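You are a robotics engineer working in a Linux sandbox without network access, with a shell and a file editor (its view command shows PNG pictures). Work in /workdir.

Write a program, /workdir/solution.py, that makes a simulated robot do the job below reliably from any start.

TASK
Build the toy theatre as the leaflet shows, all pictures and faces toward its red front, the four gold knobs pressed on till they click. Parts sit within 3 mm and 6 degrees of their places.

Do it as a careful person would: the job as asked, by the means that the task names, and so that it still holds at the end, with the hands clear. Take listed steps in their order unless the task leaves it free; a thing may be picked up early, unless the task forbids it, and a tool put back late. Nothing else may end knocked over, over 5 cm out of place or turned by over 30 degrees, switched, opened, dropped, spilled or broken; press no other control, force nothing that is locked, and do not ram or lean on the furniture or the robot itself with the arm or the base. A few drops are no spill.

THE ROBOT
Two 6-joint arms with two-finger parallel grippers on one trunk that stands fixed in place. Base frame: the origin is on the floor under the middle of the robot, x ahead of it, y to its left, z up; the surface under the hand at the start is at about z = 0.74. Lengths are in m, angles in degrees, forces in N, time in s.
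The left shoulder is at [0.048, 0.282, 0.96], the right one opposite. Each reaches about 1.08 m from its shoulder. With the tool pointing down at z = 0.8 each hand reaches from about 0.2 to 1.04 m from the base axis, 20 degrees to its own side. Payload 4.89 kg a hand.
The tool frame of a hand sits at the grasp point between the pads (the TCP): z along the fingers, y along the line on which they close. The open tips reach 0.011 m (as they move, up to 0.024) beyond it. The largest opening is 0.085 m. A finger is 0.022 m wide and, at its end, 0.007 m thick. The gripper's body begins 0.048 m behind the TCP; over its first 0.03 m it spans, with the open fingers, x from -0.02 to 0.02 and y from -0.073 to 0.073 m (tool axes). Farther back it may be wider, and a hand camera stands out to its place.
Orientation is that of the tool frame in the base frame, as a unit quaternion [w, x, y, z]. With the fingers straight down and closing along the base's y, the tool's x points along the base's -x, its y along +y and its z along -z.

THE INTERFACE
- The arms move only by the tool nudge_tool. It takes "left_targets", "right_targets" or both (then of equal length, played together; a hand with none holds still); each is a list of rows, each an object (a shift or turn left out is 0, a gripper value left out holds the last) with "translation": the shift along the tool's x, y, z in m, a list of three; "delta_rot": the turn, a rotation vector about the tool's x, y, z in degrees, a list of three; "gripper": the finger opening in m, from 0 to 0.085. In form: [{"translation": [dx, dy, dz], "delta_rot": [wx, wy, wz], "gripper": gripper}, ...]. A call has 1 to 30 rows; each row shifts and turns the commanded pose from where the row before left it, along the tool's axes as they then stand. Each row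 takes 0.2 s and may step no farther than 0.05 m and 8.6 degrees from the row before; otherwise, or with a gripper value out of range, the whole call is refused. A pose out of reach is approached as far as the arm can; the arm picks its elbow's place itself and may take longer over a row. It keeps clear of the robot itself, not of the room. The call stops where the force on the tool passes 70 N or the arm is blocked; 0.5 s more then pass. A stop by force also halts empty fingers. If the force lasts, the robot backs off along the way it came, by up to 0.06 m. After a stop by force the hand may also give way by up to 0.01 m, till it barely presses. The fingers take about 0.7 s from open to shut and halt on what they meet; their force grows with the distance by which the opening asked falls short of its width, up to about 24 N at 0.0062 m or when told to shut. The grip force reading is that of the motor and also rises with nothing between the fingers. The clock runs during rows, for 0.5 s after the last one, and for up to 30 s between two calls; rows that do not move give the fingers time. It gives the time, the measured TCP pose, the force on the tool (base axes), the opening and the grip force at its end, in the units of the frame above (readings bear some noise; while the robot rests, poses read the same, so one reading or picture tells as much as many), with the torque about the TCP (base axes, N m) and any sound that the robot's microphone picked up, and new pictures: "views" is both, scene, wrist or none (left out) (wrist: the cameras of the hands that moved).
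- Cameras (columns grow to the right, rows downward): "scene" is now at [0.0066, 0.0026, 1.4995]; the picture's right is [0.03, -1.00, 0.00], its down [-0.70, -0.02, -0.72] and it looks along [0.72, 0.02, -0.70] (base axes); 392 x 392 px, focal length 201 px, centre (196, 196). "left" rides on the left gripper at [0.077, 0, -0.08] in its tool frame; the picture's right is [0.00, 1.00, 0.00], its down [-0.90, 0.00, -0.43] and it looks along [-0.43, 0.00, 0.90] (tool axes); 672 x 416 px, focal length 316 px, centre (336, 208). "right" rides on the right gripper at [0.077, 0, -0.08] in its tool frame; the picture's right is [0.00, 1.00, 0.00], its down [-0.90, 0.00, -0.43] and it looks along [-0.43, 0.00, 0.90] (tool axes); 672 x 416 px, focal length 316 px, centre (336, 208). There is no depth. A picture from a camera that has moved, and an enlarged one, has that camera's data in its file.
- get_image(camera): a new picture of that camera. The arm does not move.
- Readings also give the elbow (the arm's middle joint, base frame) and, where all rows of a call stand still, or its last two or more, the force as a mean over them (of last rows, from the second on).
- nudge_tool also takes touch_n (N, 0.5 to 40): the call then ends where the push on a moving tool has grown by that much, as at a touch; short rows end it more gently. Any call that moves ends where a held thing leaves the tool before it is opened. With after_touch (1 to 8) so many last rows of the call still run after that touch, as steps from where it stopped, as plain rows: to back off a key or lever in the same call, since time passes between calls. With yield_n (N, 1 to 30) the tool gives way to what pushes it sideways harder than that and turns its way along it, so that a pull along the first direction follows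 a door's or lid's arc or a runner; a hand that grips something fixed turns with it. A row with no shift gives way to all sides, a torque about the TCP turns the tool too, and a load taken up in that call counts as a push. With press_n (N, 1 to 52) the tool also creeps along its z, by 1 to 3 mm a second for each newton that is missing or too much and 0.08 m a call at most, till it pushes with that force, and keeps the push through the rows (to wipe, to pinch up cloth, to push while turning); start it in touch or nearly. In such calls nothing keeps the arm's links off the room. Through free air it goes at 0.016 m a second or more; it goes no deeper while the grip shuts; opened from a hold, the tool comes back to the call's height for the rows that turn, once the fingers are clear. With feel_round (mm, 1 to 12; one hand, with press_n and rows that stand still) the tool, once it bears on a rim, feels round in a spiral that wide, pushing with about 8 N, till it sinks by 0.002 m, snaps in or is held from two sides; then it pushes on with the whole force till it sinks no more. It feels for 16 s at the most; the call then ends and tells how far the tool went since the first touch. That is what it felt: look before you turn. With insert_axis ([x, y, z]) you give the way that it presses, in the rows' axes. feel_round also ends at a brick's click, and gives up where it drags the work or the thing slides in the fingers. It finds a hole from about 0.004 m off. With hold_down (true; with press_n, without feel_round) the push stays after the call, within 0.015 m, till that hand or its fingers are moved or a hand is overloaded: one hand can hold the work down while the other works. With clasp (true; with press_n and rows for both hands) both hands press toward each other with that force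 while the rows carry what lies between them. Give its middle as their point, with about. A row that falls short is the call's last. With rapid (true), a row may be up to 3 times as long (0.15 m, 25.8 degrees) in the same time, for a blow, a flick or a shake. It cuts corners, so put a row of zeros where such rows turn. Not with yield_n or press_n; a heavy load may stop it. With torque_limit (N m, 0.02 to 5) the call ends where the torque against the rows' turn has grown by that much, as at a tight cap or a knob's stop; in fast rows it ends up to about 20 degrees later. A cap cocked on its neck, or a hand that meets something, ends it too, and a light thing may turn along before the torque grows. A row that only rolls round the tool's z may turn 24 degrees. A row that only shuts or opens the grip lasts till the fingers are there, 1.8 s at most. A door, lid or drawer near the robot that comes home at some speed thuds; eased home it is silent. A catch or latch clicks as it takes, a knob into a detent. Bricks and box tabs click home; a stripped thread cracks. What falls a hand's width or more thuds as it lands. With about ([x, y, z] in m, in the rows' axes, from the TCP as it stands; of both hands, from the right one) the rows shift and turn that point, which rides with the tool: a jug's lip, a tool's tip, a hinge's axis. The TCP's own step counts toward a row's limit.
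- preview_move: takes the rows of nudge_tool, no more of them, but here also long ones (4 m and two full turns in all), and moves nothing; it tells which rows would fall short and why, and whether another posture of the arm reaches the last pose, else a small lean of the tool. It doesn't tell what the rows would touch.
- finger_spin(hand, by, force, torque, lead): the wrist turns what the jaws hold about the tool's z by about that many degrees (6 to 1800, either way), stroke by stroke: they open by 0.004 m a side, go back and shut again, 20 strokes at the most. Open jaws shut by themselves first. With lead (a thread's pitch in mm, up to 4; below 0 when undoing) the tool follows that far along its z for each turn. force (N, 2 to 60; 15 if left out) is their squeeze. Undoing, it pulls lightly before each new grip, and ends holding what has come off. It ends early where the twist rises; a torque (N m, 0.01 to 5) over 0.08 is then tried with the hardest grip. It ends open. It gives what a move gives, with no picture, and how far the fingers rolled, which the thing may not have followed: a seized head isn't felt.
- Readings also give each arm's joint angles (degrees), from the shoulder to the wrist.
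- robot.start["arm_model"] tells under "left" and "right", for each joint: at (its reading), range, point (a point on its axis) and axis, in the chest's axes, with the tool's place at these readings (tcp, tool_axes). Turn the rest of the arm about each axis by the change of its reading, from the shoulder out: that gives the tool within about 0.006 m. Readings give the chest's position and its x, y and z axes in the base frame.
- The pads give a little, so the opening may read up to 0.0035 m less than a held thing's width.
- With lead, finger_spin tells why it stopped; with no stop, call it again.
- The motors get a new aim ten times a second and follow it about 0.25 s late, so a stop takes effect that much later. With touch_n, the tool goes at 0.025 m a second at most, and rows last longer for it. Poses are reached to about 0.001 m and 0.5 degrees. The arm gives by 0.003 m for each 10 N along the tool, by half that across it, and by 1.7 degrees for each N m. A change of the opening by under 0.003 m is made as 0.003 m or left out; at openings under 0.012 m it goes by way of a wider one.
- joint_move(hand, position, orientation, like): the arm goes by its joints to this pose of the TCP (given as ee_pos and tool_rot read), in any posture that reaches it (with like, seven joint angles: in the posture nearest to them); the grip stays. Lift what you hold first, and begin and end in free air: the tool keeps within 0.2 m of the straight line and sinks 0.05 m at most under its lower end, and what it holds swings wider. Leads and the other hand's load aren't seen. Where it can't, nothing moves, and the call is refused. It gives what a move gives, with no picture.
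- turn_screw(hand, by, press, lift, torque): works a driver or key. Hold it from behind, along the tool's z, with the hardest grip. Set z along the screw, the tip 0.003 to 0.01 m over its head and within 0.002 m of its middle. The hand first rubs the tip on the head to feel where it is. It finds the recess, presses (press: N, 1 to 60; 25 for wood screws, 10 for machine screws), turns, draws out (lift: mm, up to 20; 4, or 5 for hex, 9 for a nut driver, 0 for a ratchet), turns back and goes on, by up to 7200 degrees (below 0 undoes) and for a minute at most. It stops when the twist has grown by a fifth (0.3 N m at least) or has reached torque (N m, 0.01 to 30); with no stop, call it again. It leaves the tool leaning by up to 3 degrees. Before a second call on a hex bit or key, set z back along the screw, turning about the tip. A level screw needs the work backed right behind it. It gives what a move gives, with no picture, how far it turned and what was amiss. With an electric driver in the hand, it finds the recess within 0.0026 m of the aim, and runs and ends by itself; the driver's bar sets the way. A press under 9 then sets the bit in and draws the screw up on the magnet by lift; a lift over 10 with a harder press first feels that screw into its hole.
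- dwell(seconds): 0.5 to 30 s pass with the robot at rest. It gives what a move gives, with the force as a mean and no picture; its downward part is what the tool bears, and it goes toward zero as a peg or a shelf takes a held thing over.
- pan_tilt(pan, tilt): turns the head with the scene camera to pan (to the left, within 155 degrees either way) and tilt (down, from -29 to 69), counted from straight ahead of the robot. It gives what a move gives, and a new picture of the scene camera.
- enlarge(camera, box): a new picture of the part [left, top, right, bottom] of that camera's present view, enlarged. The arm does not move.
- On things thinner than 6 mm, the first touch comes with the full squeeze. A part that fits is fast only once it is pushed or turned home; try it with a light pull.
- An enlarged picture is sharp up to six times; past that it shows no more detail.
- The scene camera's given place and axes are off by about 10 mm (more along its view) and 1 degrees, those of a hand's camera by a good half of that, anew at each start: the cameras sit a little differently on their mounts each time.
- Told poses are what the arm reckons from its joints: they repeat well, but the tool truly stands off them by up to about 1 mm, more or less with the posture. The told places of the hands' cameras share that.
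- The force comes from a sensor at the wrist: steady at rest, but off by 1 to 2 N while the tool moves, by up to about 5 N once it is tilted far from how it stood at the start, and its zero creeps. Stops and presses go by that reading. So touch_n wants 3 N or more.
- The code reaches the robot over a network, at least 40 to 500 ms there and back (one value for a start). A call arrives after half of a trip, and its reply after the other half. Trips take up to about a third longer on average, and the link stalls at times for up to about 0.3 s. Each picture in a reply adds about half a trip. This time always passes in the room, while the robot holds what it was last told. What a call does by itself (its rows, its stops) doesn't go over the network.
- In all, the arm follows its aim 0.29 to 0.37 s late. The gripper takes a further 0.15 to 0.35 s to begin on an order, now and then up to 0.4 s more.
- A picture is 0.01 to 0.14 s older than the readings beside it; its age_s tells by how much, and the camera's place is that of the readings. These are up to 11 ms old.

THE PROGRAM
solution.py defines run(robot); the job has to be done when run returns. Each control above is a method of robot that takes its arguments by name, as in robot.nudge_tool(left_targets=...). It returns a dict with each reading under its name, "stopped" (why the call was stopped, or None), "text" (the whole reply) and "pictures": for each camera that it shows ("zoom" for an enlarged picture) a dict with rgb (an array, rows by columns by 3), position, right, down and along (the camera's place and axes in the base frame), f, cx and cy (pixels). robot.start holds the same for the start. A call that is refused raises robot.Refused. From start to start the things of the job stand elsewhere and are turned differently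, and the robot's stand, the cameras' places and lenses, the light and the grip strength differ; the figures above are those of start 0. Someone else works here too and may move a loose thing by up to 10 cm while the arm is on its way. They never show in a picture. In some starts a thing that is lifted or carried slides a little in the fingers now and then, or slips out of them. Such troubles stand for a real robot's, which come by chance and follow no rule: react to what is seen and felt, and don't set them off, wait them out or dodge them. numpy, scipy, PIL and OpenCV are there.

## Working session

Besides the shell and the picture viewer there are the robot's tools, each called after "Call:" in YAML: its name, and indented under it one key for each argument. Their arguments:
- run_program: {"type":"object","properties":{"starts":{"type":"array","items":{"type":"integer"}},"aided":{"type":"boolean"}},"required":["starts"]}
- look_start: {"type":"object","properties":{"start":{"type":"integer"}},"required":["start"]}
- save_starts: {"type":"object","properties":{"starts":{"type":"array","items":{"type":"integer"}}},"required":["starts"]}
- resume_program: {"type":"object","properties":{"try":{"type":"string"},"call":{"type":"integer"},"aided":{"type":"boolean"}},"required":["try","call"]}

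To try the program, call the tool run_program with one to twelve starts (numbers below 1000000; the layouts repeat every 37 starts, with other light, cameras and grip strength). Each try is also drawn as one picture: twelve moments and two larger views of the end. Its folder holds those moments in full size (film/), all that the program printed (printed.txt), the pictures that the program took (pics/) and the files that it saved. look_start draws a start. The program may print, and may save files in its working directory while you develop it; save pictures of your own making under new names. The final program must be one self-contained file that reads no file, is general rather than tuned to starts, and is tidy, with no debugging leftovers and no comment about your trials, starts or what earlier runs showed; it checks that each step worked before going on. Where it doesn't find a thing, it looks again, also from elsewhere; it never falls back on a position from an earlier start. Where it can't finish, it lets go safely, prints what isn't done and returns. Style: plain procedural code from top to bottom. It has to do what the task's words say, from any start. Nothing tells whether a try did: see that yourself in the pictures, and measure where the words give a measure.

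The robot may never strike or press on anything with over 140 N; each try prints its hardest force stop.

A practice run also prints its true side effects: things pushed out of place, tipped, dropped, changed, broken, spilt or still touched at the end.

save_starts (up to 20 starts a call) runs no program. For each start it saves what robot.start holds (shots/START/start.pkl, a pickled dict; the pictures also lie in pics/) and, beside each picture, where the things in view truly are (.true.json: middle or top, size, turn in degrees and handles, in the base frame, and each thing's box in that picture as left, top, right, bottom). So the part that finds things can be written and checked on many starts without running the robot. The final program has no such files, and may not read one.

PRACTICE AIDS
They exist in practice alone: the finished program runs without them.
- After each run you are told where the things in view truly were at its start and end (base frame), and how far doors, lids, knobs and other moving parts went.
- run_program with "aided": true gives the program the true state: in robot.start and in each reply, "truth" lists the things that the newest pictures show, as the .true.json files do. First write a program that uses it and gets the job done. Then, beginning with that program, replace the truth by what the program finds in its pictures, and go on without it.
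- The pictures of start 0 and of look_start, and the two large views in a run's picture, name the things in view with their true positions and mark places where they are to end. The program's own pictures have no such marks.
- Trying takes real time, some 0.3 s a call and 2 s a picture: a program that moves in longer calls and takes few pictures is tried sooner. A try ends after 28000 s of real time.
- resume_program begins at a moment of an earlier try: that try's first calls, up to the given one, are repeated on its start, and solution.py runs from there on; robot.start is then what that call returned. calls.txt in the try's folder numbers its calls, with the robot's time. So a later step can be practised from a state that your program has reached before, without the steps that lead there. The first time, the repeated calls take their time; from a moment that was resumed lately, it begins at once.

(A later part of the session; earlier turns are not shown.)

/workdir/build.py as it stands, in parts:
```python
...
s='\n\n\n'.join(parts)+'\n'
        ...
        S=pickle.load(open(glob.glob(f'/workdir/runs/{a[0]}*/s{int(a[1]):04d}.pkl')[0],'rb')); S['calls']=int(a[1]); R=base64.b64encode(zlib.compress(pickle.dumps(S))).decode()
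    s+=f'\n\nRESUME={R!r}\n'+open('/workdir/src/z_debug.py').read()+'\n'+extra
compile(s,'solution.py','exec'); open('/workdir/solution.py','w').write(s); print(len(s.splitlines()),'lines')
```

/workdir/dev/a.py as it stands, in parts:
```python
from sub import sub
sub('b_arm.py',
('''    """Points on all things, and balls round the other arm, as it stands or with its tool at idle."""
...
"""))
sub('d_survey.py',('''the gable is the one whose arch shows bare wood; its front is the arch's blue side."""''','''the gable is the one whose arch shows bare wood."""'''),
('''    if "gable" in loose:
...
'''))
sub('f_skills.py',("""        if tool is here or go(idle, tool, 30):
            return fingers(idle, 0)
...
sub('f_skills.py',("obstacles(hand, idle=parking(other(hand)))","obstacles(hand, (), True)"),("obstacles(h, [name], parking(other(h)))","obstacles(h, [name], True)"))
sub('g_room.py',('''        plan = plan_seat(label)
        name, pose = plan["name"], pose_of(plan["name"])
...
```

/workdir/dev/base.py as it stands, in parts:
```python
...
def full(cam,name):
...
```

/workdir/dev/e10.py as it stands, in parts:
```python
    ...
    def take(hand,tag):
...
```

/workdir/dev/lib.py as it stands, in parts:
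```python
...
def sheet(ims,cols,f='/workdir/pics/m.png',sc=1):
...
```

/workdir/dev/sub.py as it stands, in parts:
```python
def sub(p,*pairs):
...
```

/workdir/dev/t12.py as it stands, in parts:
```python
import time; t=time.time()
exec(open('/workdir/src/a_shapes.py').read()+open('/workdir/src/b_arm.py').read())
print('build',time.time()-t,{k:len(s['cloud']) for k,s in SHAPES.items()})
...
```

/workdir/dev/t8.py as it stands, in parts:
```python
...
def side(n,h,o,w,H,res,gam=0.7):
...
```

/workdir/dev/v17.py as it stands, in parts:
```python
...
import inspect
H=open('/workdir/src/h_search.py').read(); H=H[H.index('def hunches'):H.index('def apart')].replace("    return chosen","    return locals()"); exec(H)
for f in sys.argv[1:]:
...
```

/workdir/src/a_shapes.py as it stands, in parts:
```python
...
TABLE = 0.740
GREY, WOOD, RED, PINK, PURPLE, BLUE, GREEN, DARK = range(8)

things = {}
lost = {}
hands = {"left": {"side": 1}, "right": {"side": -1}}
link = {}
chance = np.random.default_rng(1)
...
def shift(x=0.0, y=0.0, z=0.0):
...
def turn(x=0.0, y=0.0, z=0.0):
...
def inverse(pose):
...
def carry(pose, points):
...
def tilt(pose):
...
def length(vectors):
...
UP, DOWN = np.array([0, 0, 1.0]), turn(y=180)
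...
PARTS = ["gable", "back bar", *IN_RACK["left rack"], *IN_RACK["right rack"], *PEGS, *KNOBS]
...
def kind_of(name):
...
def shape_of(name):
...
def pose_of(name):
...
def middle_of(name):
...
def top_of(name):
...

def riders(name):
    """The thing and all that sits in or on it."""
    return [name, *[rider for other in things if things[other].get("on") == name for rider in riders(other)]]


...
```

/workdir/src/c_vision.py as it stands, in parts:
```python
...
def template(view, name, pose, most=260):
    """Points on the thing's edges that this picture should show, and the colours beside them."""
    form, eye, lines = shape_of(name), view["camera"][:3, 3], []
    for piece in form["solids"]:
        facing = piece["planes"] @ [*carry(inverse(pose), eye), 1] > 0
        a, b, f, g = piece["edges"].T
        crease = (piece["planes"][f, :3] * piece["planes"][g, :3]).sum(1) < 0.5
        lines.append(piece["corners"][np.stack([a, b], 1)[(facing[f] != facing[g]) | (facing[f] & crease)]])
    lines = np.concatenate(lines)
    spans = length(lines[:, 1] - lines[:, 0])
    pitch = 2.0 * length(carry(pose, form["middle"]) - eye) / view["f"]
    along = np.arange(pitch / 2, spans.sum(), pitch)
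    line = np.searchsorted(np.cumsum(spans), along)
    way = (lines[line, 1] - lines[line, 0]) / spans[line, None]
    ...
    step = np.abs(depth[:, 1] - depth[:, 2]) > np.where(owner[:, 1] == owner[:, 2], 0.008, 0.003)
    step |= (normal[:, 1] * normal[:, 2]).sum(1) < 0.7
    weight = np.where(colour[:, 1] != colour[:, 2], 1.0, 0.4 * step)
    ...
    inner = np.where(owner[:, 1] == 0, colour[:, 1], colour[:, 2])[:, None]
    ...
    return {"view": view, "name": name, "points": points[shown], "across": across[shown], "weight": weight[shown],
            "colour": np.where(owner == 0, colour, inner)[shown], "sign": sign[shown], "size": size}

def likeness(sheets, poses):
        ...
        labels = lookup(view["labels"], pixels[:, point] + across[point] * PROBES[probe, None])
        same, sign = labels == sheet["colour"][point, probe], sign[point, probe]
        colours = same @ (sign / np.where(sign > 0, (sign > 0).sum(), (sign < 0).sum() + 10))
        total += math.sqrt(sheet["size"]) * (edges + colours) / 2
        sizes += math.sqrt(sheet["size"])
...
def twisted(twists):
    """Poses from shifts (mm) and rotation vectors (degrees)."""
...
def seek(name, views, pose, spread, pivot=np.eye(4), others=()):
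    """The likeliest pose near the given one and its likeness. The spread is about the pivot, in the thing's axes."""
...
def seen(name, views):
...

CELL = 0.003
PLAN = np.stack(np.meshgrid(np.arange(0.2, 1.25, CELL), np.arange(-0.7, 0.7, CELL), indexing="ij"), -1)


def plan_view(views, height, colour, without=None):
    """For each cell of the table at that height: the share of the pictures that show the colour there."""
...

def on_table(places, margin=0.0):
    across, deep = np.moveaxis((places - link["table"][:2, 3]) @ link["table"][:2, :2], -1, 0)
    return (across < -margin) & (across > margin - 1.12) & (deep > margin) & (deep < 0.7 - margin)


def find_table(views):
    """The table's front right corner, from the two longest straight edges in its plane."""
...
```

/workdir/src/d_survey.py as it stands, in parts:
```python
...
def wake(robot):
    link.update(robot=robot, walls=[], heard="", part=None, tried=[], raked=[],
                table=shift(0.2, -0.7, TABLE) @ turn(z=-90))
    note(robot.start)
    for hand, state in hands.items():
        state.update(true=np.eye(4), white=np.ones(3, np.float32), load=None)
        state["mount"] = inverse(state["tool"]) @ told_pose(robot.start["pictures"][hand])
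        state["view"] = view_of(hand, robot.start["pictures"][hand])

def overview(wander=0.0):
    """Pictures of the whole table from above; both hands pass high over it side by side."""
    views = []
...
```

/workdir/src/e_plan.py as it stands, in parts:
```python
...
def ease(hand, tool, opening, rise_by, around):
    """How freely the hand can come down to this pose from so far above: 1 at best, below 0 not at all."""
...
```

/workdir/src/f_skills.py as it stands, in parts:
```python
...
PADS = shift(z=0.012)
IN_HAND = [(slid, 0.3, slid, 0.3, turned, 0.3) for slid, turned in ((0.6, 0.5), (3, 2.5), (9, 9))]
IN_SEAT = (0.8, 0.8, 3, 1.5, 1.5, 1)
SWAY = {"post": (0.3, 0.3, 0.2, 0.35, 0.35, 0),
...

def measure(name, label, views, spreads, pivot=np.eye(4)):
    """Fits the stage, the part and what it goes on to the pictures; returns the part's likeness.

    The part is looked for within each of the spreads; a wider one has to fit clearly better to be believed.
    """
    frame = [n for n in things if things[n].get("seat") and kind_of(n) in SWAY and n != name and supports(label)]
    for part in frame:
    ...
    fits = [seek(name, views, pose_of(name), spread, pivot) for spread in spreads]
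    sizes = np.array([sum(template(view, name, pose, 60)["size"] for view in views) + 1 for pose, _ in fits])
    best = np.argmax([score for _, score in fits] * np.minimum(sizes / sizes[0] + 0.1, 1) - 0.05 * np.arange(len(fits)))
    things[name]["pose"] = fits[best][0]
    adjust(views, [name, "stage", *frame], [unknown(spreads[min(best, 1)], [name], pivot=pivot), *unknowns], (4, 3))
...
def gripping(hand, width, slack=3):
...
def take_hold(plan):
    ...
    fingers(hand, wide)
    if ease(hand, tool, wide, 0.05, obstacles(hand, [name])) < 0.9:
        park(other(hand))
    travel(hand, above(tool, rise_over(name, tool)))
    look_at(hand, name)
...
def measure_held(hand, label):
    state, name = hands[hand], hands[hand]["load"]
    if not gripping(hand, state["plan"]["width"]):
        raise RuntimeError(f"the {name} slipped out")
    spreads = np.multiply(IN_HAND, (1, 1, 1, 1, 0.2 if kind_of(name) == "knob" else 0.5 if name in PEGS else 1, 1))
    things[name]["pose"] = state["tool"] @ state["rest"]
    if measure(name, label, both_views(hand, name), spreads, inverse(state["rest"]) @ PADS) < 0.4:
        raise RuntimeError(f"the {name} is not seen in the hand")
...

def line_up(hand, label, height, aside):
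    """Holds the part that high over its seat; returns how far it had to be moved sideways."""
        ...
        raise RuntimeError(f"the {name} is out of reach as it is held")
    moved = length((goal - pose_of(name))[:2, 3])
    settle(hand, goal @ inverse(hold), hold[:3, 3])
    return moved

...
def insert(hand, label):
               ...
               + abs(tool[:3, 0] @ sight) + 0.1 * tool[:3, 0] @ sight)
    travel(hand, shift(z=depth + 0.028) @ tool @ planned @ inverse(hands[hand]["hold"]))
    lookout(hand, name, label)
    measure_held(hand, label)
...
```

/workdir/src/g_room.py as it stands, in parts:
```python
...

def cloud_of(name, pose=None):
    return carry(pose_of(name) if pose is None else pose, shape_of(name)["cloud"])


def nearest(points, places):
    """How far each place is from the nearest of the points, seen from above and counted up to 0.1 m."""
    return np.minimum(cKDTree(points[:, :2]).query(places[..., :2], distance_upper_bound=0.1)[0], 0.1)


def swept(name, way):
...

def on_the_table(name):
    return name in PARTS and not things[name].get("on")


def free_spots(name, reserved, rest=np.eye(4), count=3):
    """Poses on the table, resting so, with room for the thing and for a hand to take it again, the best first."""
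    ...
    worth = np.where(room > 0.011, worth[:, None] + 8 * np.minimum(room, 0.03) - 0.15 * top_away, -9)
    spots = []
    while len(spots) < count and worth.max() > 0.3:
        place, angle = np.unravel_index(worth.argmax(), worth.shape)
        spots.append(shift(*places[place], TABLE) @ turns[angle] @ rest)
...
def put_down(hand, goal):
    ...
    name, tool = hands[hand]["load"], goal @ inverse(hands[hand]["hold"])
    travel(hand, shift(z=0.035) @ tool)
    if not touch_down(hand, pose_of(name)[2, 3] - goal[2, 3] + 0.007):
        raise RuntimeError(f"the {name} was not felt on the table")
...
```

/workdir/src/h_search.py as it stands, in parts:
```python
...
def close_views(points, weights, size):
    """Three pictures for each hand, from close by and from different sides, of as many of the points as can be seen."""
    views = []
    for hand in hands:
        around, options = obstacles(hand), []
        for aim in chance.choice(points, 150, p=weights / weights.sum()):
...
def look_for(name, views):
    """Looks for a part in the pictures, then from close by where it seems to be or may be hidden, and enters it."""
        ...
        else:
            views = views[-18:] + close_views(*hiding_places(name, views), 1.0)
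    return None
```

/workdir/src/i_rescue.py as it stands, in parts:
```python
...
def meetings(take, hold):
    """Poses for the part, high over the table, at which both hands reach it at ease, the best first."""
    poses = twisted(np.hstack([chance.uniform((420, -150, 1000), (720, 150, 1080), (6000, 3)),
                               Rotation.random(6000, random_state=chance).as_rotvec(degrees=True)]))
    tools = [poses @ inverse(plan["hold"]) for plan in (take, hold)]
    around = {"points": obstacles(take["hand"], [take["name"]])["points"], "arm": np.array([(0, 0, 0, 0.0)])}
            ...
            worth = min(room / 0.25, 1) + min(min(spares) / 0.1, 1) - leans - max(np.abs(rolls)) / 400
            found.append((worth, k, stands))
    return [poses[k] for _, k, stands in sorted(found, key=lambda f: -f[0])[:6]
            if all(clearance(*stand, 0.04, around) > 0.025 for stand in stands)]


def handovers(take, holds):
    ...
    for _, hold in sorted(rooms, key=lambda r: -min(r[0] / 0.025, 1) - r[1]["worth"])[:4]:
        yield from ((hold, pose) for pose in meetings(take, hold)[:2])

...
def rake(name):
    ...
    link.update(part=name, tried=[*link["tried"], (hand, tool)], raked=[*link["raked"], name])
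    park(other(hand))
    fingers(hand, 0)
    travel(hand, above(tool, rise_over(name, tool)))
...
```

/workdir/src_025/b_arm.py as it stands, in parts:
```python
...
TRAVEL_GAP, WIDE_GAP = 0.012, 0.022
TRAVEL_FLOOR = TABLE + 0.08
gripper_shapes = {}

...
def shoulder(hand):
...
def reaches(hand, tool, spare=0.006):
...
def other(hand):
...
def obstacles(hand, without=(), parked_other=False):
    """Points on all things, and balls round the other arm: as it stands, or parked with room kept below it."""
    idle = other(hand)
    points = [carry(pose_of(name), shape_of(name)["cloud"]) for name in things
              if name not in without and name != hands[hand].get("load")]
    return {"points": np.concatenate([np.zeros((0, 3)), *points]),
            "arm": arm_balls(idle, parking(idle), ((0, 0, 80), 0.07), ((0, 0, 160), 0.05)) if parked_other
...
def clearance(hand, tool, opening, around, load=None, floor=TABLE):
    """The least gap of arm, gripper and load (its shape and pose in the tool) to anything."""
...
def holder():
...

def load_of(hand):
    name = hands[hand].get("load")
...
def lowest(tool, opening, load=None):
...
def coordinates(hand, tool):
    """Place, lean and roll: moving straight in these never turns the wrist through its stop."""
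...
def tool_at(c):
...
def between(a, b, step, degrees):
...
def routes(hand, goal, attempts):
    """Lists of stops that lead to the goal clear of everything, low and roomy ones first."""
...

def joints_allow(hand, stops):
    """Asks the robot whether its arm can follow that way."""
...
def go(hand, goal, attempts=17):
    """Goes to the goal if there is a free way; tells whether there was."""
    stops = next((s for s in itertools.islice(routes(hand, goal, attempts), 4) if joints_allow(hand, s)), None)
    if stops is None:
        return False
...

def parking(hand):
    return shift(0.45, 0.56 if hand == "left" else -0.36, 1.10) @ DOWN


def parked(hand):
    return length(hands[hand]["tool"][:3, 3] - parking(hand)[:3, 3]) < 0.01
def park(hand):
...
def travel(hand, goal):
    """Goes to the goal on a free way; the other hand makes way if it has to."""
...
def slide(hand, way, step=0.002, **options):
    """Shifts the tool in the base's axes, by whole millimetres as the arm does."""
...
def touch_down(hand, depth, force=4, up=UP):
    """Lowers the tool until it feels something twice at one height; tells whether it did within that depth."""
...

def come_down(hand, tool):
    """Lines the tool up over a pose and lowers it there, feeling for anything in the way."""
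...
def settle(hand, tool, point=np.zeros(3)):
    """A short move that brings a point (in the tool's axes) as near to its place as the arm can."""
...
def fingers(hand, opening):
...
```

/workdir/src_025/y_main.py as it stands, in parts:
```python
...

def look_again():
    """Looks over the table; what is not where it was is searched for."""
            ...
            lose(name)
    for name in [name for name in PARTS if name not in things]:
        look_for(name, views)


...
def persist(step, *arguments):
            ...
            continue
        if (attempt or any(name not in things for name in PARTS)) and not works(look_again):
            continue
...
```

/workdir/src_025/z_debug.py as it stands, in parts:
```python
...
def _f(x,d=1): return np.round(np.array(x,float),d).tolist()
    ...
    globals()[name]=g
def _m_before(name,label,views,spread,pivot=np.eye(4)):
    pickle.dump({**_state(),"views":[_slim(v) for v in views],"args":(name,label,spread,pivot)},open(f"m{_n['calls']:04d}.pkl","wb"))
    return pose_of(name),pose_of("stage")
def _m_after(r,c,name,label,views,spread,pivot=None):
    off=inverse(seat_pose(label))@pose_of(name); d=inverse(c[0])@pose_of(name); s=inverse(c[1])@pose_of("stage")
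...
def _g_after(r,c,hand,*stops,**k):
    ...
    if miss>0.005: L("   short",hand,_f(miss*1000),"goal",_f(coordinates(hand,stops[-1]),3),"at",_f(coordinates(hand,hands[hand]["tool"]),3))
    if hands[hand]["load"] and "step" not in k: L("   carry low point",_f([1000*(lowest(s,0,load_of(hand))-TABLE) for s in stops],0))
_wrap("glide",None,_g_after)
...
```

View /workdir/pics/m.png

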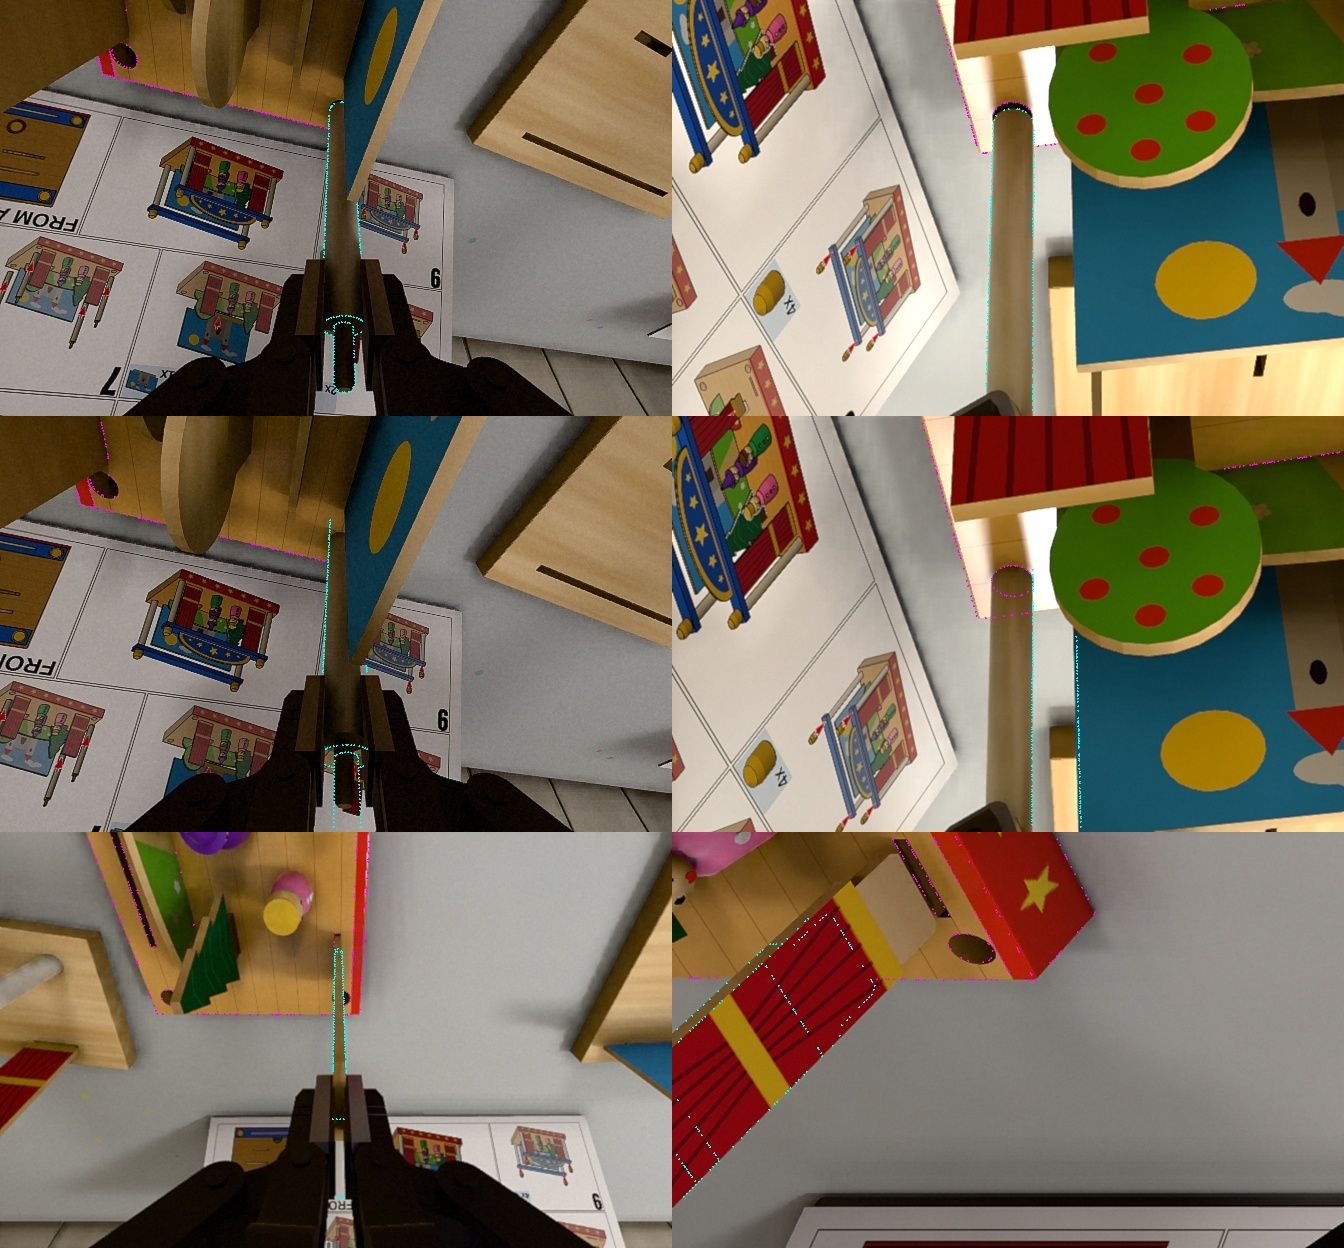

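```bash
cd /workdir; cp -r src src_026; cat > /tmp/ed.py <<'E'
exec(open('/workdir/dev/sub.py').read())
sub('a_shapes.py',
('''def riders(name):''','''def cloud_of(name, pose=None):
    return carry(pose_of(name) if pose is None else pose, shape_of(name)["cloud"])


def on_the_table(name):
    return name in PARTS and not things[name].get("on")


def riders(name):'''))
sub('g_room.py',
('''def cloud_of(name, pose=None):
    return carry(pose_of(name) if pose is None else pose, shape_of(name)["cloud"])


''',''),
('''def on_the_table(name):
    return name in PARTS and not things[name].get("on")


''',''),
('''    spots = []
    while len(spots) < count and worth.max() > 0.3:
''','''    exposed = peril(np.column_stack([places, np.full(len(places), TABLE + 0.06)]))
    spots, worth = [], np.where(worth > 0.3, worth - exposed[:, None], -9)
    while len(spots) < count and worth.max() > -9:
'''),
('''    travel(hand, shift(z=0.035) @ tool)
''','''    travel(hand, hover(hand, shift(z=0.035) @ tool))
'''))
sub('b_arm.py',
('''    points = [carry(pose_of(name), shape_of(name)["cloud"]) for name in things
              if name not in without and name != hands[hand].get("load")]
''','''    points = [cloud_of(name) for name in things if name not in without and name != hands[hand].get("load")]
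'''),
('''def load_of(hand):''','''def free_hands():
    return [hand for hand in hands if not hands[hand]["load"]]


def load_of(hand):'''),
('''def joints_allow(hand, stops):''','''def peril(places):
    """How bad a fall from each place would be: off the table, out of reach, into the theatre, or just from high up."""
    height = np.maximum(places[..., 2] - TABLE, 0)
    spare = 1.05 - np.minimum(*[length(places[..., :2] - shoulder(hand)[:2]) for hand in hands])
    inside = np.maximum(np.minimum(carry(inverse(link["table"]), places)[..., 1], spare), 0)
    beside = length(np.maximum(np.abs(carry(inverse(pose_of("stage")), places)[..., :2]) - (0.13, 0.08), 0))
    scatter = 0.03 + 0.4 * height
    return np.exp(-inside / scatter) + 0.25 * np.exp(-beside / scatter) + 0.5 * height + 0.02


def carrying_routes(hand, goal):
    """Ways for a load by one turning point, clear of everything; the lowest and farthest from edges come first."""
    start, opening, load, around = hands[hand]["tool"], hands[hand]["opening"], load_of(hand), obstacles(hand)
    ends = [(coordinates(hand, pose), clearance(hand, pose, opening, around, load), lowest(pose, opening, load))
            for pose in (start, goal)]
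    loose = [(middle_of(name)[:2], shape_of(name)["radius"] + load[0]["radius"] + MOVED_BY, top_of(name) + TRAVEL_GAP)
             for name in things if on_the_table(name) and name != hands[hand]["load"]]

    def free(pose):
        gone = [(length(pose[:2, 3] - end[:2]), room, low) for end, room, low in ends]
        floor = max([CARRY_FLOOR, *[top for place, far, top in loose if length(pose[:2, 3] - place) < far]])
        floor = min([floor, *[low for far, _, low in gone if far < 0.05]])
        return (lowest(pose, opening, load) > floor - 0.002 and clearance(hand, pose, opening, around, load)
                > max(min(WIDE_GAP, *[room + 0.4 * far for far, room, _ in gone]) - 0.003, 0.001))

    a, b = (np.array([*end, *carry(pose @ load[1], load[0]["middle"])[:2] - end[:2], low - end[2]])
            for pose, (end, _, low) in zip((start, goal), ends))
    places = [a[:2], b[:2], *PLAN[::15, ::15][on_table(PLAN[::15, ::15], 0.03)]]
    ups = (0, 0.012, 0.025, 0.045, 0.07, 0.1, 0.135, 0.175)
    picks = np.array([(*place, a[2] + first, b[2] + last, *way[3:]) for place in places for way in (a, b)
                      for first in ups for last in ups if length(place - a[:2]) + length(place - b[:2]) < 1])
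    ways = np.tile([a, a, a, b, b, b], (len(picks), 1, 1))
    ways[:, 2:4, :2], ways[:, 2:4, 3:] = picks[:, None, :2], picks[:, None, 4:]
    ways[:, 1:3, 2], ways[:, 3:5, 2] = picks[:, 2:3], picks[:, 3:4]
    legs, feet = np.diff(ways, axis=1), ways[..., :3] + ways[..., 6:]
    rows = np.maximum(length(legs[..., :3]) / 0.04, (length(legs[..., 3:5]) + np.abs(legs[..., 5])) / 8)
    perils = sum(peril(feet[:, :-1] + k * np.diff(feet, axis=1)) for k in (0.125, 0.375, 0.625, 0.875))
    checked = {}
    for k in np.argsort((perils * (rows + 2 * (rows > 0.01))).sum(1)) if min(end[1] for end in ends) > 0.001 else ():
        keys = {leg: ways[k, leg:leg + 2].tobytes() for leg in (0, 4, 1, 3, 2) if rows[k, leg] > 0.01}
        for leg, key in keys.items() if all(checked.get(key, True) for key in keys.values()) else ():
            if key not in checked:
                checked[key] = all(map(free, chance.permutation(between(*ways[k, leg:leg + 2, :6], 0.015, 7))))
            if not checked[key]:
                break
        if keys and all(checked.get(key) for key in keys.values()):
            yield [tool_at(ways[k, leg + 1]) for leg in sorted(keys)]
        if len(checked) > 2500:
            return


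def joints_allow(hand, stops):'''),
('''    stops = next((s for s in itertools.islice(routes(hand, goal, attempts), 4) if joints_allow(hand, s)), None)
''','''    ways = itertools.chain(itertools.islice(carrying_routes(hand, goal), 3) if hands[hand]["load"] else (),
                           itertools.islice(routes(hand, goal, attempts), 4))
    stops = next((way for way in ways if joints_allow(hand, way)), None)
'''),
('''TRAVEL_FLOOR = TABLE + 0.08
''','''TRAVEL_FLOOR, CARRY_FLOOR = TABLE + 0.08, TABLE + 0.03
MOVED_BY = 0.1
'''),
('''def parking(hand):
    return shift(0.45, 0.56 if hand == "left" else -0.36, 1.10) @ DOWN
''','''def parking(hand):
    """Where a hand waits; with a load it waits over the table."""
    ahead = max(link["table"][0, 3] + 0.17, 0.45) if hands[hand]["load"] else 0.45
    return shift(ahead, 0.56 if hand == "left" else -0.36, 1.10) @ DOWN
'''),
('''def come_down(hand, tool):''','''def play(hand):
    """How far the load could slide down before it is out of the fingers."""
    return top_of(hands[hand]["load"]) - lowest(hands[hand]["tool"], hands[hand]["opening"])


def hover(hand, tool):
    """A pose over this one at which even a load that has slid far touches nothing, as far as the arm reaches."""
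    ups = np.arange(min(play(hand) - 0.022, 0.028), 0.005, -0.005)
    return next((pose for up in ups if reaches(hand, pose := shift(z=up) @ tool)), tool)


def come_down(hand, tool):'''))
sub('c_vision.py',
('''CELL = 0.003
PLAN = np.stack(np.meshgrid(np.arange(0.2, 1.25, CELL), np.arange(-0.7, 0.7, CELL), indexing="ij"), -1)


''',''),
('''def on_table(places, margin=0.0):
    across, deep = np.moveaxis((places - link["table"][:2, 3]) @ link["table"][:2, :2], -1, 0)
    return (across < -margin) & (across > margin - 1.12) & (deep > margin) & (deep < 0.7 - margin)


''',''),
('''[shown], "size": size}''','''[shown], "size": size,
            "tint": WOOD if kind_of(name) == "post" and tilt(pose) < 15 else -1}'''),
('''    """Points on the thing's edges that this picture should show, and the colours beside them."""
''','''    """Points on the thing's edges that this picture should show, and the colours beside them.

    A standing white post may take on the tint of the wood around it.
    """
'''),
('''sign[point, probe]
''','''sign[point, probe]
        same |= (labels == sheet["tint"]) & (sign > 0)
'''))
sub('a_shapes.py',
('''things = {}
''','''CELL = 0.003
PLAN = np.stack(np.meshgrid(np.arange(0.2, 1.25, CELL), np.arange(-0.7, 0.7, CELL), indexing="ij"), -1)

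things = {}
'''),
('''def on_the_table(name):''','''def on_table(places, margin=0.0):
    across, deep = np.moveaxis((places - link["table"][:2, 3]) @ link["table"][:2, :2], -1, 0)
    return (across < -margin) & (across > margin - 1.12) & (deep > margin) & (deep < 0.7 - margin)


def on_the_table(name):'''))
sub('d_survey.py',
('''tried=[], raked=[],''','''tried=[], raked=[], missed=[],'''),
('''both hands pass high over it side by side."""''','''the free hands pass high over it side by side."""'''),
('''        for hand, state in hands.items():
            aside = wander * chance.uniform(-1, 1, 3)
            travel(hand, shift(x + aside[0], 0.22 * state["side"] + aside[1], 1.10) @ turn(y=lean)
''','''        for hand in free_hands():
            aside = wander * chance.uniform(-1, 1, 3)
            travel(hand, shift(x + aside[0], 0.22 * hands[hand]["side"] + aside[1], 1.10) @ turn(y=lean)
'''))
sub('f_skills.py',
('''def measure(name, label, views, spreads, pivot=np.eye(4)):''','''def measure(name, label, views, spreads, pivot=np.eye(4), rivals=()):'''),
('''a wider one has to fit clearly better to be believed.
''','''a wider one has to fit clearly better to be believed.
    If none fits well, it is also looked for round the rival poses.
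'''),
('''    sizes = np.array([sum(template''','''    if max(score for _, score in fits) < 0.8:
        fits += [seek(name, views, pose, SLID, pivot) for pose in rivals]
    sizes = np.array([sum(template'''),
('''    best = np.argmax([score for _, score in fits] * np.minimum(sizes / sizes[0] + 0.1, 1) - 0.05 * np.arange(len(fits)))
''','''    doubts = 0.05 * np.minimum(np.arange(len(fits)), 2)
    best = np.argmax([score for _, score in fits] * np.minimum(sizes / sizes[0] + 0.1, 1) - doubts)
'''),
('''IN_SEAT = (''','''SLID = (4, 0.3, 5, 0.3, 5, 0.3)
IN_SEAT = ('''),
('''    if ease(hand, tool, wide, 0.05, obstacles(hand, [name])) < 0.9:
        park(other(hand))
''','''    park(other(hand))
'''),
('''    state, name = hands[hand], hands[hand]["load"]
    if not gripping(hand, state["plan"]["width"]):
        raise RuntimeError(f"the {name} slipped out")
''','''    """Finds out how the part sits in the hand and over its seat; it may have slid down, even to a thinner place."""
    state, name = hands[hand], hands[hand]["load"]
    if state["opening"] < 0.0012:
        raise RuntimeError(f"the {name} slipped out")
    if not gripping(hand, state["plan"]["width"]):
        state["plan"]["width"] = 1000 * state["opening"]
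    things[name]["pose"] = state["tool"] @ state["plan"]["hold"]
    slid = [shift(z=-down) @ pose_of(name) for down in np.arange(0, play(hand), 0.008)]
'''),
('''spreads, inverse(state["rest"]) @ PADS) < 0.4:''','''spreads, inverse(state["rest"]) @ PADS, slid) < 0.4:'''),
('''    moved = length((goal - pose_of(name))[:2, 3])
    settle(hand, goal @ inverse(hold), hold[:3, 3])
''','''    moved, sinking = length((goal - pose_of(name))[:2, 3]), (pose_of(name) - goal)[2, 3]
    if sinking > 0.006:
        settle(hand, shift(z=sinking) @ goal @ inverse(hold), hold[:3, 3])
        if not sinks_freely(hand, sinking):
            return math.inf
    settle(hand, goal @ inverse(hold), hold[:3, 3])
'''),
('''def line_up(hand, label, height, aside):''','''def sinks_freely(hand, depth):
    """Lowers the load, and backs off if it touches something."""
    touched = depth > 0.004 and touch_down(hand, depth, 6)
    if touched:
        slide(hand, (0, 0, 0.008))
    return not touched


def line_up(hand, label, height, aside):'''),
('''    travel(hand, shift(z=depth + 0.028) @ tool @ planned @ inverse(hands[hand]["hold"]))
''','''    tool = shift(z=depth + 0.028) @ tool @ planned @ inverse(hands[hand]["hold"])
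    travel(hand, hover(hand, tool))
    sinks_freely(hand, (hands[hand]["tool"] - tool)[2, 3])
'''))
sub('h_search.py',
('''    """Three pictures for each hand, from close by and from different sides, of as many of the points as can be seen."""
    views = []
    for hand in hands:
''','''    """Three pictures for each free hand, from close by and from different sides, of as many points as can be seen."""
    views = []
    for hand in free_hands():
'''),
('''views), 1.0)
    return None''','''views), 1.0)
    return link["missed"].append(name)'''))
sub('i_rescue.py',
('''"""Poses for the part, high over the table, at which both hands reach it at ease, the best first."""''',
 '''"""Poses for the part in free air, at which both hands reach it at ease and a fall would do least harm."""'''),
('''    poses = twisted(np.hstack([chance.uniform((420, -150, 1000), (720, 150, 1080), (6000, 3)),
                               Rotation.random(6000, random_state=chance).as_rotvec(degrees=True)]))
''','''    poses = twisted(np.hstack([chance.uniform((420, -250, 880), (880, 250, 1080), (12000, 3)),
                               Rotation.random(12000, random_state=chance).as_rotvec(degrees=True)]))
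    poses = poses @ shift(*-shape_of(take["name"])["middle"])
    perils = peril(poses[:, :3] @ [*shape_of(take["name"])["middle"], 1])
'''),
('''            found.append((worth, k, stands))
    return [poses[k] for _, k, stands in sorted(found, key=lambda f: -f[0])[:6]
            if all(clearance(*stand, 0.04, around) > 0.025 for stand in stands)]
''','''            found.append((worth - 1.5 * perils[k], k, stands))
    form = shape_of(take["name"])
    return (poses[k] for _, k, stands in sorted(found, key=lambda f: -f[0])[:60]
            if all(clearance(*stand, 0.04, around, (form, inverse(stand[1]) @ poses[k]), TRAVEL_FLOOR - 0.03) > 0.025
                   for stand in stands))
'''),
('''for pose in meetings(take, hold)[:2])''','''for pose in itertools.islice(meetings(take, hold), 2))'''))
sub('y_main.py',
('''    for name in [name for name in PARTS if name not in things]:
        look_for(name, views)
''','''    for name in wanted():
        look_for(name, views)
'''),
('''def look_again():''','''def wanted():
    """The parts that are worth a search, once both hands are free for it."""
    return [name for name in PARTS if name not in things and link["missed"].count(name) < 3 and not holder()]


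def look_again():'''),
('''any(name not in things for name in PARTS))''','''wanted())'''))
sub('z_debug.py',
('''def _m_before(name,label,views,spread,pivot=np.eye(4)):''','''def _m_before(name,label,views,spread,pivot=np.eye(4),rivals=()):'''),
('''def _m_after(r,c,name,label,views,spread,pivot=None):''','''def _m_after(r,c,name,label,views,spread,pivot=None,rivals=()):'''),
('''_f([1000*(lowest(s,0,load_of(hand))-TABLE) for s in stops],0))''','''[(int(100*s[0,3]),int(100*s[1,3]),int(1000*(lowest(s,0,load_of(hand))-TABLE))) for s in stops])'''))
E
python3 /tmp/ed.py && awk 'length>120 {print FILENAME":"FNR":"$0}' src/[a-y]_*.py; python3 build.py; sed -n '30,200p' dev/lib.py | head -40
```

```text
2878 lines
    cv2.imwrite(f,m[:,:,::-1])
def loadcal(s):
    V,T=load(s); P,H=pickle.load(open('/workdir/dev/cal13.pkl','rb'))[s]
    for h in hands: hands[h]['true'],hands[h]['white']=H[h]
    for v in V: v['camera']=v['told']@hands[v['hand']]['true']
    things['stage']={'pose':P}
    return V,T
def offsets(m):
    "per matched point: local point, local 3D shift (mm, in the local xy plane or z) that explains the miss"
    v=m['view']; P=pose_of(m['name']); X=carry(P,m['points']); miss=((m['pixels']-project(v,X))*m['across']).sum(1)
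    g=np.stack([((project(v,X+1e-6*P[:3,k])-project(v,X))*m['across']).sum(1) for k in range(3)],1)*1e3
    return m['points']*1000,miss,g,m['weight']
NAMES={'toadstool flat':'toadstool','hill flat':'hill','fir tree flat':'fir','apple tree flat':'apple tree','castle backdrop':'backdrop','curtain flat':'curtain','theatre post':'post','star gable':'gable','back bar':'back bar','post knob':'knob','theatre stage':'stage'}
def kind_true(t):
    if t['name']=='peg doll': return {55:'queen',64:'wizard',52:'green doll'}[round(max(t['size'])*1000)]
    return NAMES.get(t['name'])
def from_truth(T):
    n={}
    for t in T:
        k=kind_true(t)
        if k is None or k=='stage': continue
        name=k
        if k in('curtain','post','knob'): n[k]=n.get(k,0)+1; name=f'{k} {n[k]}'
        things[name]={'pose':shift(*t['centre'])@turn(z=t['yaw'])@shift(*-SHAPES[k]['middle'])}
    things['left rack']={'pose':pose_of('hill')@mm(0,40,-6)}
    c=np.mean([pose_of(f'post {i}')[:3,3] for i in (1,2,3,4)],0)
    things['right rack']={'pose':shift(c[0],c[1],TABLE)@turn(z=heading(pose_of('post 1')))@mm(0,40,0)}
def ortho(V,z,x0=.2,x1=1.35,y0=-.75,y1=.75,res=.002):
    P=np.stack(np.meshgrid(np.arange(x1,x0,-res),np.arange(y1,y0,-res),[z],indexing='ij'),-1)[:,:,0]
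    acc=0;W=1e-6
    for v in V:
        p=project(v,P); w=in_frame(v,p)*(lookup(develop(v)['labels'],p)!=DARK)*((v['camera'][2,3]-z)/length(P-v['camera'][:3,3]))**12
        acc=acc+cv2.remap(v['image'],p.astype(np.float32),None,1)*w[...,None]; W=W+w
    return (acc/W[...,None]).astype(np.uint8)
def loadm(f):
    d=pickle.load(open(f,'rb')); things.clear(); things.update(d['things']); link.update(d['link'])
    for h in hands: hands[h].update(d['hands'][h])
    for v in d.get('views',[]): v['grippers']=[(gripper(o),t) for o,t in v['grippers']]
    return d.get('views'),d.get('args')
def F(x,d=1): return ' '.join(f'{v:5.{d}f}' for v in np.ravel(x))
```

```bash
cd /workdir; ls; ls src dev; wc -l src/*; cat build.py; cat dev/sim.py
```

```text
build.py
dev
pics
runs
shots
solution.py
src
src_022
src_023
src_024
src_024pre
src_025
src_026
start0
dev:
a.py
b.py
base.py
bs.py
cal0.pkl
cal0.py
cal13.pkl
cases
common7.py
cov.py
dh.py
ds.py
dv.py
e1.py
e10.py
e2.py
e3.py
e4.py
e5.py
e6.py
e7.py
e8.py
e9.py
f1.py
f2.py
f3.py
f4.py
f5.py
gt.py
gt2.py
gt_00.pkl
gt_01.pkl
gt_02.pkl
gt_03.pkl
gt_04.pkl
gt_05.pkl
gt_06.pkl
gt_07.pkl
gt_08.pkl
gt_09.pkl
gt_10.pkl
gt_11.pkl
gt_13.pkl
gt_14.pkl
gt_15.pkl
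gt_16.pkl
gt_17.pkl
gt_18.pkl
gt_19.pkl
gt_20.pkl
gt_21.pkl
h1.py
lay.py
layouts.pkl
lg.py
lib.py
ln.py
lr.py
mk.py
mont.py
o1.py
p1.py
p2.py
p3.py
pm.py
r1.py
r2.py
r3.py
rd.py
rect.py
rem.py
rs.py
s1.txt
s2.txt
seated.py
sh.py
sim.py
sub.py
sub.py.bak
t1.py
t10.py
t11.py
t12.py
t13.py
t2.py
t3.py
t4.py
t5.py
t6.py
t7.py
t8.py
t9.py
v1.py
v10.py
v11.py
v12.py
v13.py
v14.py
v15.py
v16.py
v17.py
v2.py
v3.py
v4.py
v5.py
v6.py
v7.py
v8.py
v9.py
vis0.py
w1.py
world13.pkl
x_drop.py
x_feel.py
x_rel.py

src:
a_shapes.py
b_arm.py
c_vision.py
d_survey.py
e_plan.py
f_skills.py
g_room.py
h_search.py
i_rescue.py
y_main.py
z_debug.py
   272 src/a_shapes.py
   420 src/b_arm.py
   425 src/c_vision.py
   131 src/d_survey.py
   174 src/e_plan.py
   406 src/f_skills.py
   176 src/g_room.py
   264 src/h_search.py
   338 src/i_rescue.py
   140 src/y_main.py
   115 src/z_debug.py
  2861 total
"""build.py [final | RUN CALL] [--extra file]"""
import sys,glob,pickle,zlib,base64
a=sys.argv[1:]; extra=''
if '--extra' in a: i=a.index('--extra'); extra=open(a[i+1]).read(); a=a[:i]
parts=[open(f).read().strip('\n') for f in sorted(glob.glob('/workdir/src/[a-y]_*.py'))]
s='\n\n\n'.join(parts)+'\n'
if a!=['final']:
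    R=''
    if a:
        S=pickle.load(open(glob.glob(f'/workdir/runs/{a[0]}*/s{int(a[1]):04d}.pkl')[0],'rb')); S['calls']=int(a[1]); R=base64.b64encode(zlib.compress(pickle.dumps(S))).decode()
    s+=f'\n\nRESUME={R!r}\n'+open('/workdir/src/z_debug.py').read()+'\n'+extra
compile(s,'solution.py','exec'); open('/workdir/solution.py','w').write(s); print(len(s.splitlines()),'lines')
"""sim.py first last : kinematic dry run of planning and routing on made-up layouts (negative: the recorded ones)"""
exec(open('/workdir/dev/lib.py').read())
import copy,traceback
LAY=pickle.load(open('/workdir/dev/layouts.pkl','rb'))
class Robot:
    class Refused(Exception): pass
N={'calls':0}; LOG=[]
def send(hand,rows,**o):
    st=hands[hand]; N['calls']+=bool(rows)
    if o.get('touch_n')==5: link['heard']='snap'; st['tool']=shift(z=-.008)@st['tool']; return 'touch'
    for r in rows:
        if 'gripper' in r: st['opening']=r['gripper'] or (st['opening'] if st['load'] else st.pop('pending',0))
        else: st['tool']=st['tool']@shift(*r.get('translation',(0,0,0)))@turn(*r.get('delta_rot',(0,0,0)))
    if posture(hand,st['tool'])[0]<-0.004: LOG.append(f'unreachable {hand}')
    if st['load']: relocate(st['load'],st['tool']@st['hold'])
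def joints_allow(h,s): return True
def look_at(*a): pass
def photo(hand,*a): return {}
def measure(*a,**k): return .9
def doubt(*a): return 1+chance.random()
def framing(*a): return {'grippers':[]}
def seek(name,views,pose,*a,**k): return pose,.9
def adjust(*a,**k): pass
def find_stars(): pass
def look_again():
    overview()
    for n in list(GONE): look_for(n,[])
GONE={}
def lose(name): GONE[name]=things.pop(name)
def look_for(name,views): things[name]=GONE.pop(name)
def measure_in_hand(g): LOG.append('handover')
def facing(name,view):
    things[name]['looks']=things[name].get('looks',0)+1
    return heading(pose_of('stage'))+(0 if things[name]['looks']>1 else chance.uniform(-180,180))
def touch_down(hand,depth,force=4,up=UP):
    slide(hand,up*(-depth+.007*(force==4))); return force==4
_th=take_hold
def take_hold(plan):
    if 'hand' in plan:
        hands[plan['hand']]['pending']=plan['width']/1000
        if plan['worth']<0: LOG.append(f"({plan['name']} {plan['worth']:.2f})")
    _th(plan)
def print_(*a): LOG.append('!'+N['label']+': '+str(a[-1]))
def make(seed):
    rng=np.random.default_rng(abs(seed)); U=rng.uniform
    S=copy.deepcopy(LAY[-seed-1 if seed<0 else 0]); things.clear(); things.update(S['things']); link.update(S['link'],robot=Robot,tried=[],part=None)
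    for h in hands: hands[h].update(S['hands'][h],tool=parking(h),load=None,opening=0.)
    if seed<0: return
    while True:
        T=shift(rng.choice([U(.27,.32),U(.48,.65),U(.58,.65)]),rng.choice([-.58,-.58,-.63,-.68]),TABLE)@turn(z=-90); things.clear()
        link.update(table=T,walls=[inverse(T)[a]*-1+[0,0,0,f] for a,f in ((0,.02),(1,.72))]); things['other work']={'pose':T}
        def put(n,x,y,a,gap_=.018,tries=60):
            for _ in range(tries):
                p=T@shift(-U(*x)/100,U(*y)/100)@turn(z=U(*a)+180*(n=='gable')*rng.integers(2)); c=cloud_of(n,p)
                if on_table(c[:,:2],.012).all() and nearest(np.concatenate([cloud_of(m) for m in things]),c).min()>gap_ and min(length(p[:2,3]-shoulder(h)[:2]) for h in hands)<1.045:
                    things[n]={'pose':p}
                    for part,(u,v) in IN_RACK.get(n,{}).items(): things[part]={'pose':p@mm(u,v,6),'on':n}
                    return True
        if (put('leaflet',(55,69),(43,47),(-3,10)) and put('stage',(53,64),(22,28),(0,360)) and put('left rack',(85,93),(24,27),(-17,10)) and put('right rack',(26,36),(23,32),(-22,26))
            and put('gable',(55,64) if U()<.8 else (35,70),(5,11),(-13,13)) and put('back bar',(18,38),(4,15),(-20,15))
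            and all(put(n,(13,65),(4,50),(0,1)) for n in PEGS) and all(put(f'knob {k}',(74,106),(3,20),(0,1)) for k in (1,2,3,4))): return
def job(seed):
    make(seed); LOG.clear(); N['calls']=0; t=time.time(); N['label']='room'; ok='ok'
    try:
        persist(make_room)
        for N['label'] in SEATS:
            if not persist(work_on,N['label']): raise RuntimeError
        for h in hands: park(h)
    except RuntimeError: ok='FAIL'
    except Exception: ok='CRASH '+traceback.format_exc()[-250:].replace(chr(10),'')
    out=[]; [out.append(l) for l in LOG if l not in out]
    sys.stdout.write(f"{seed} {ok} x{link['table'][0,3]:.2f} {N['calls']}c {time.time()-t:.0f}s {' '.join(out)}\n"); sys.stdout.flush()
if __name__=='__main__':
    print=print_
    for seed in (range(int(sys.argv[1]),int(sys.argv[2])) if len(sys.argv)==3 else map(int,sys.argv[2:] or sys.argv[1:])): job(seed)
```

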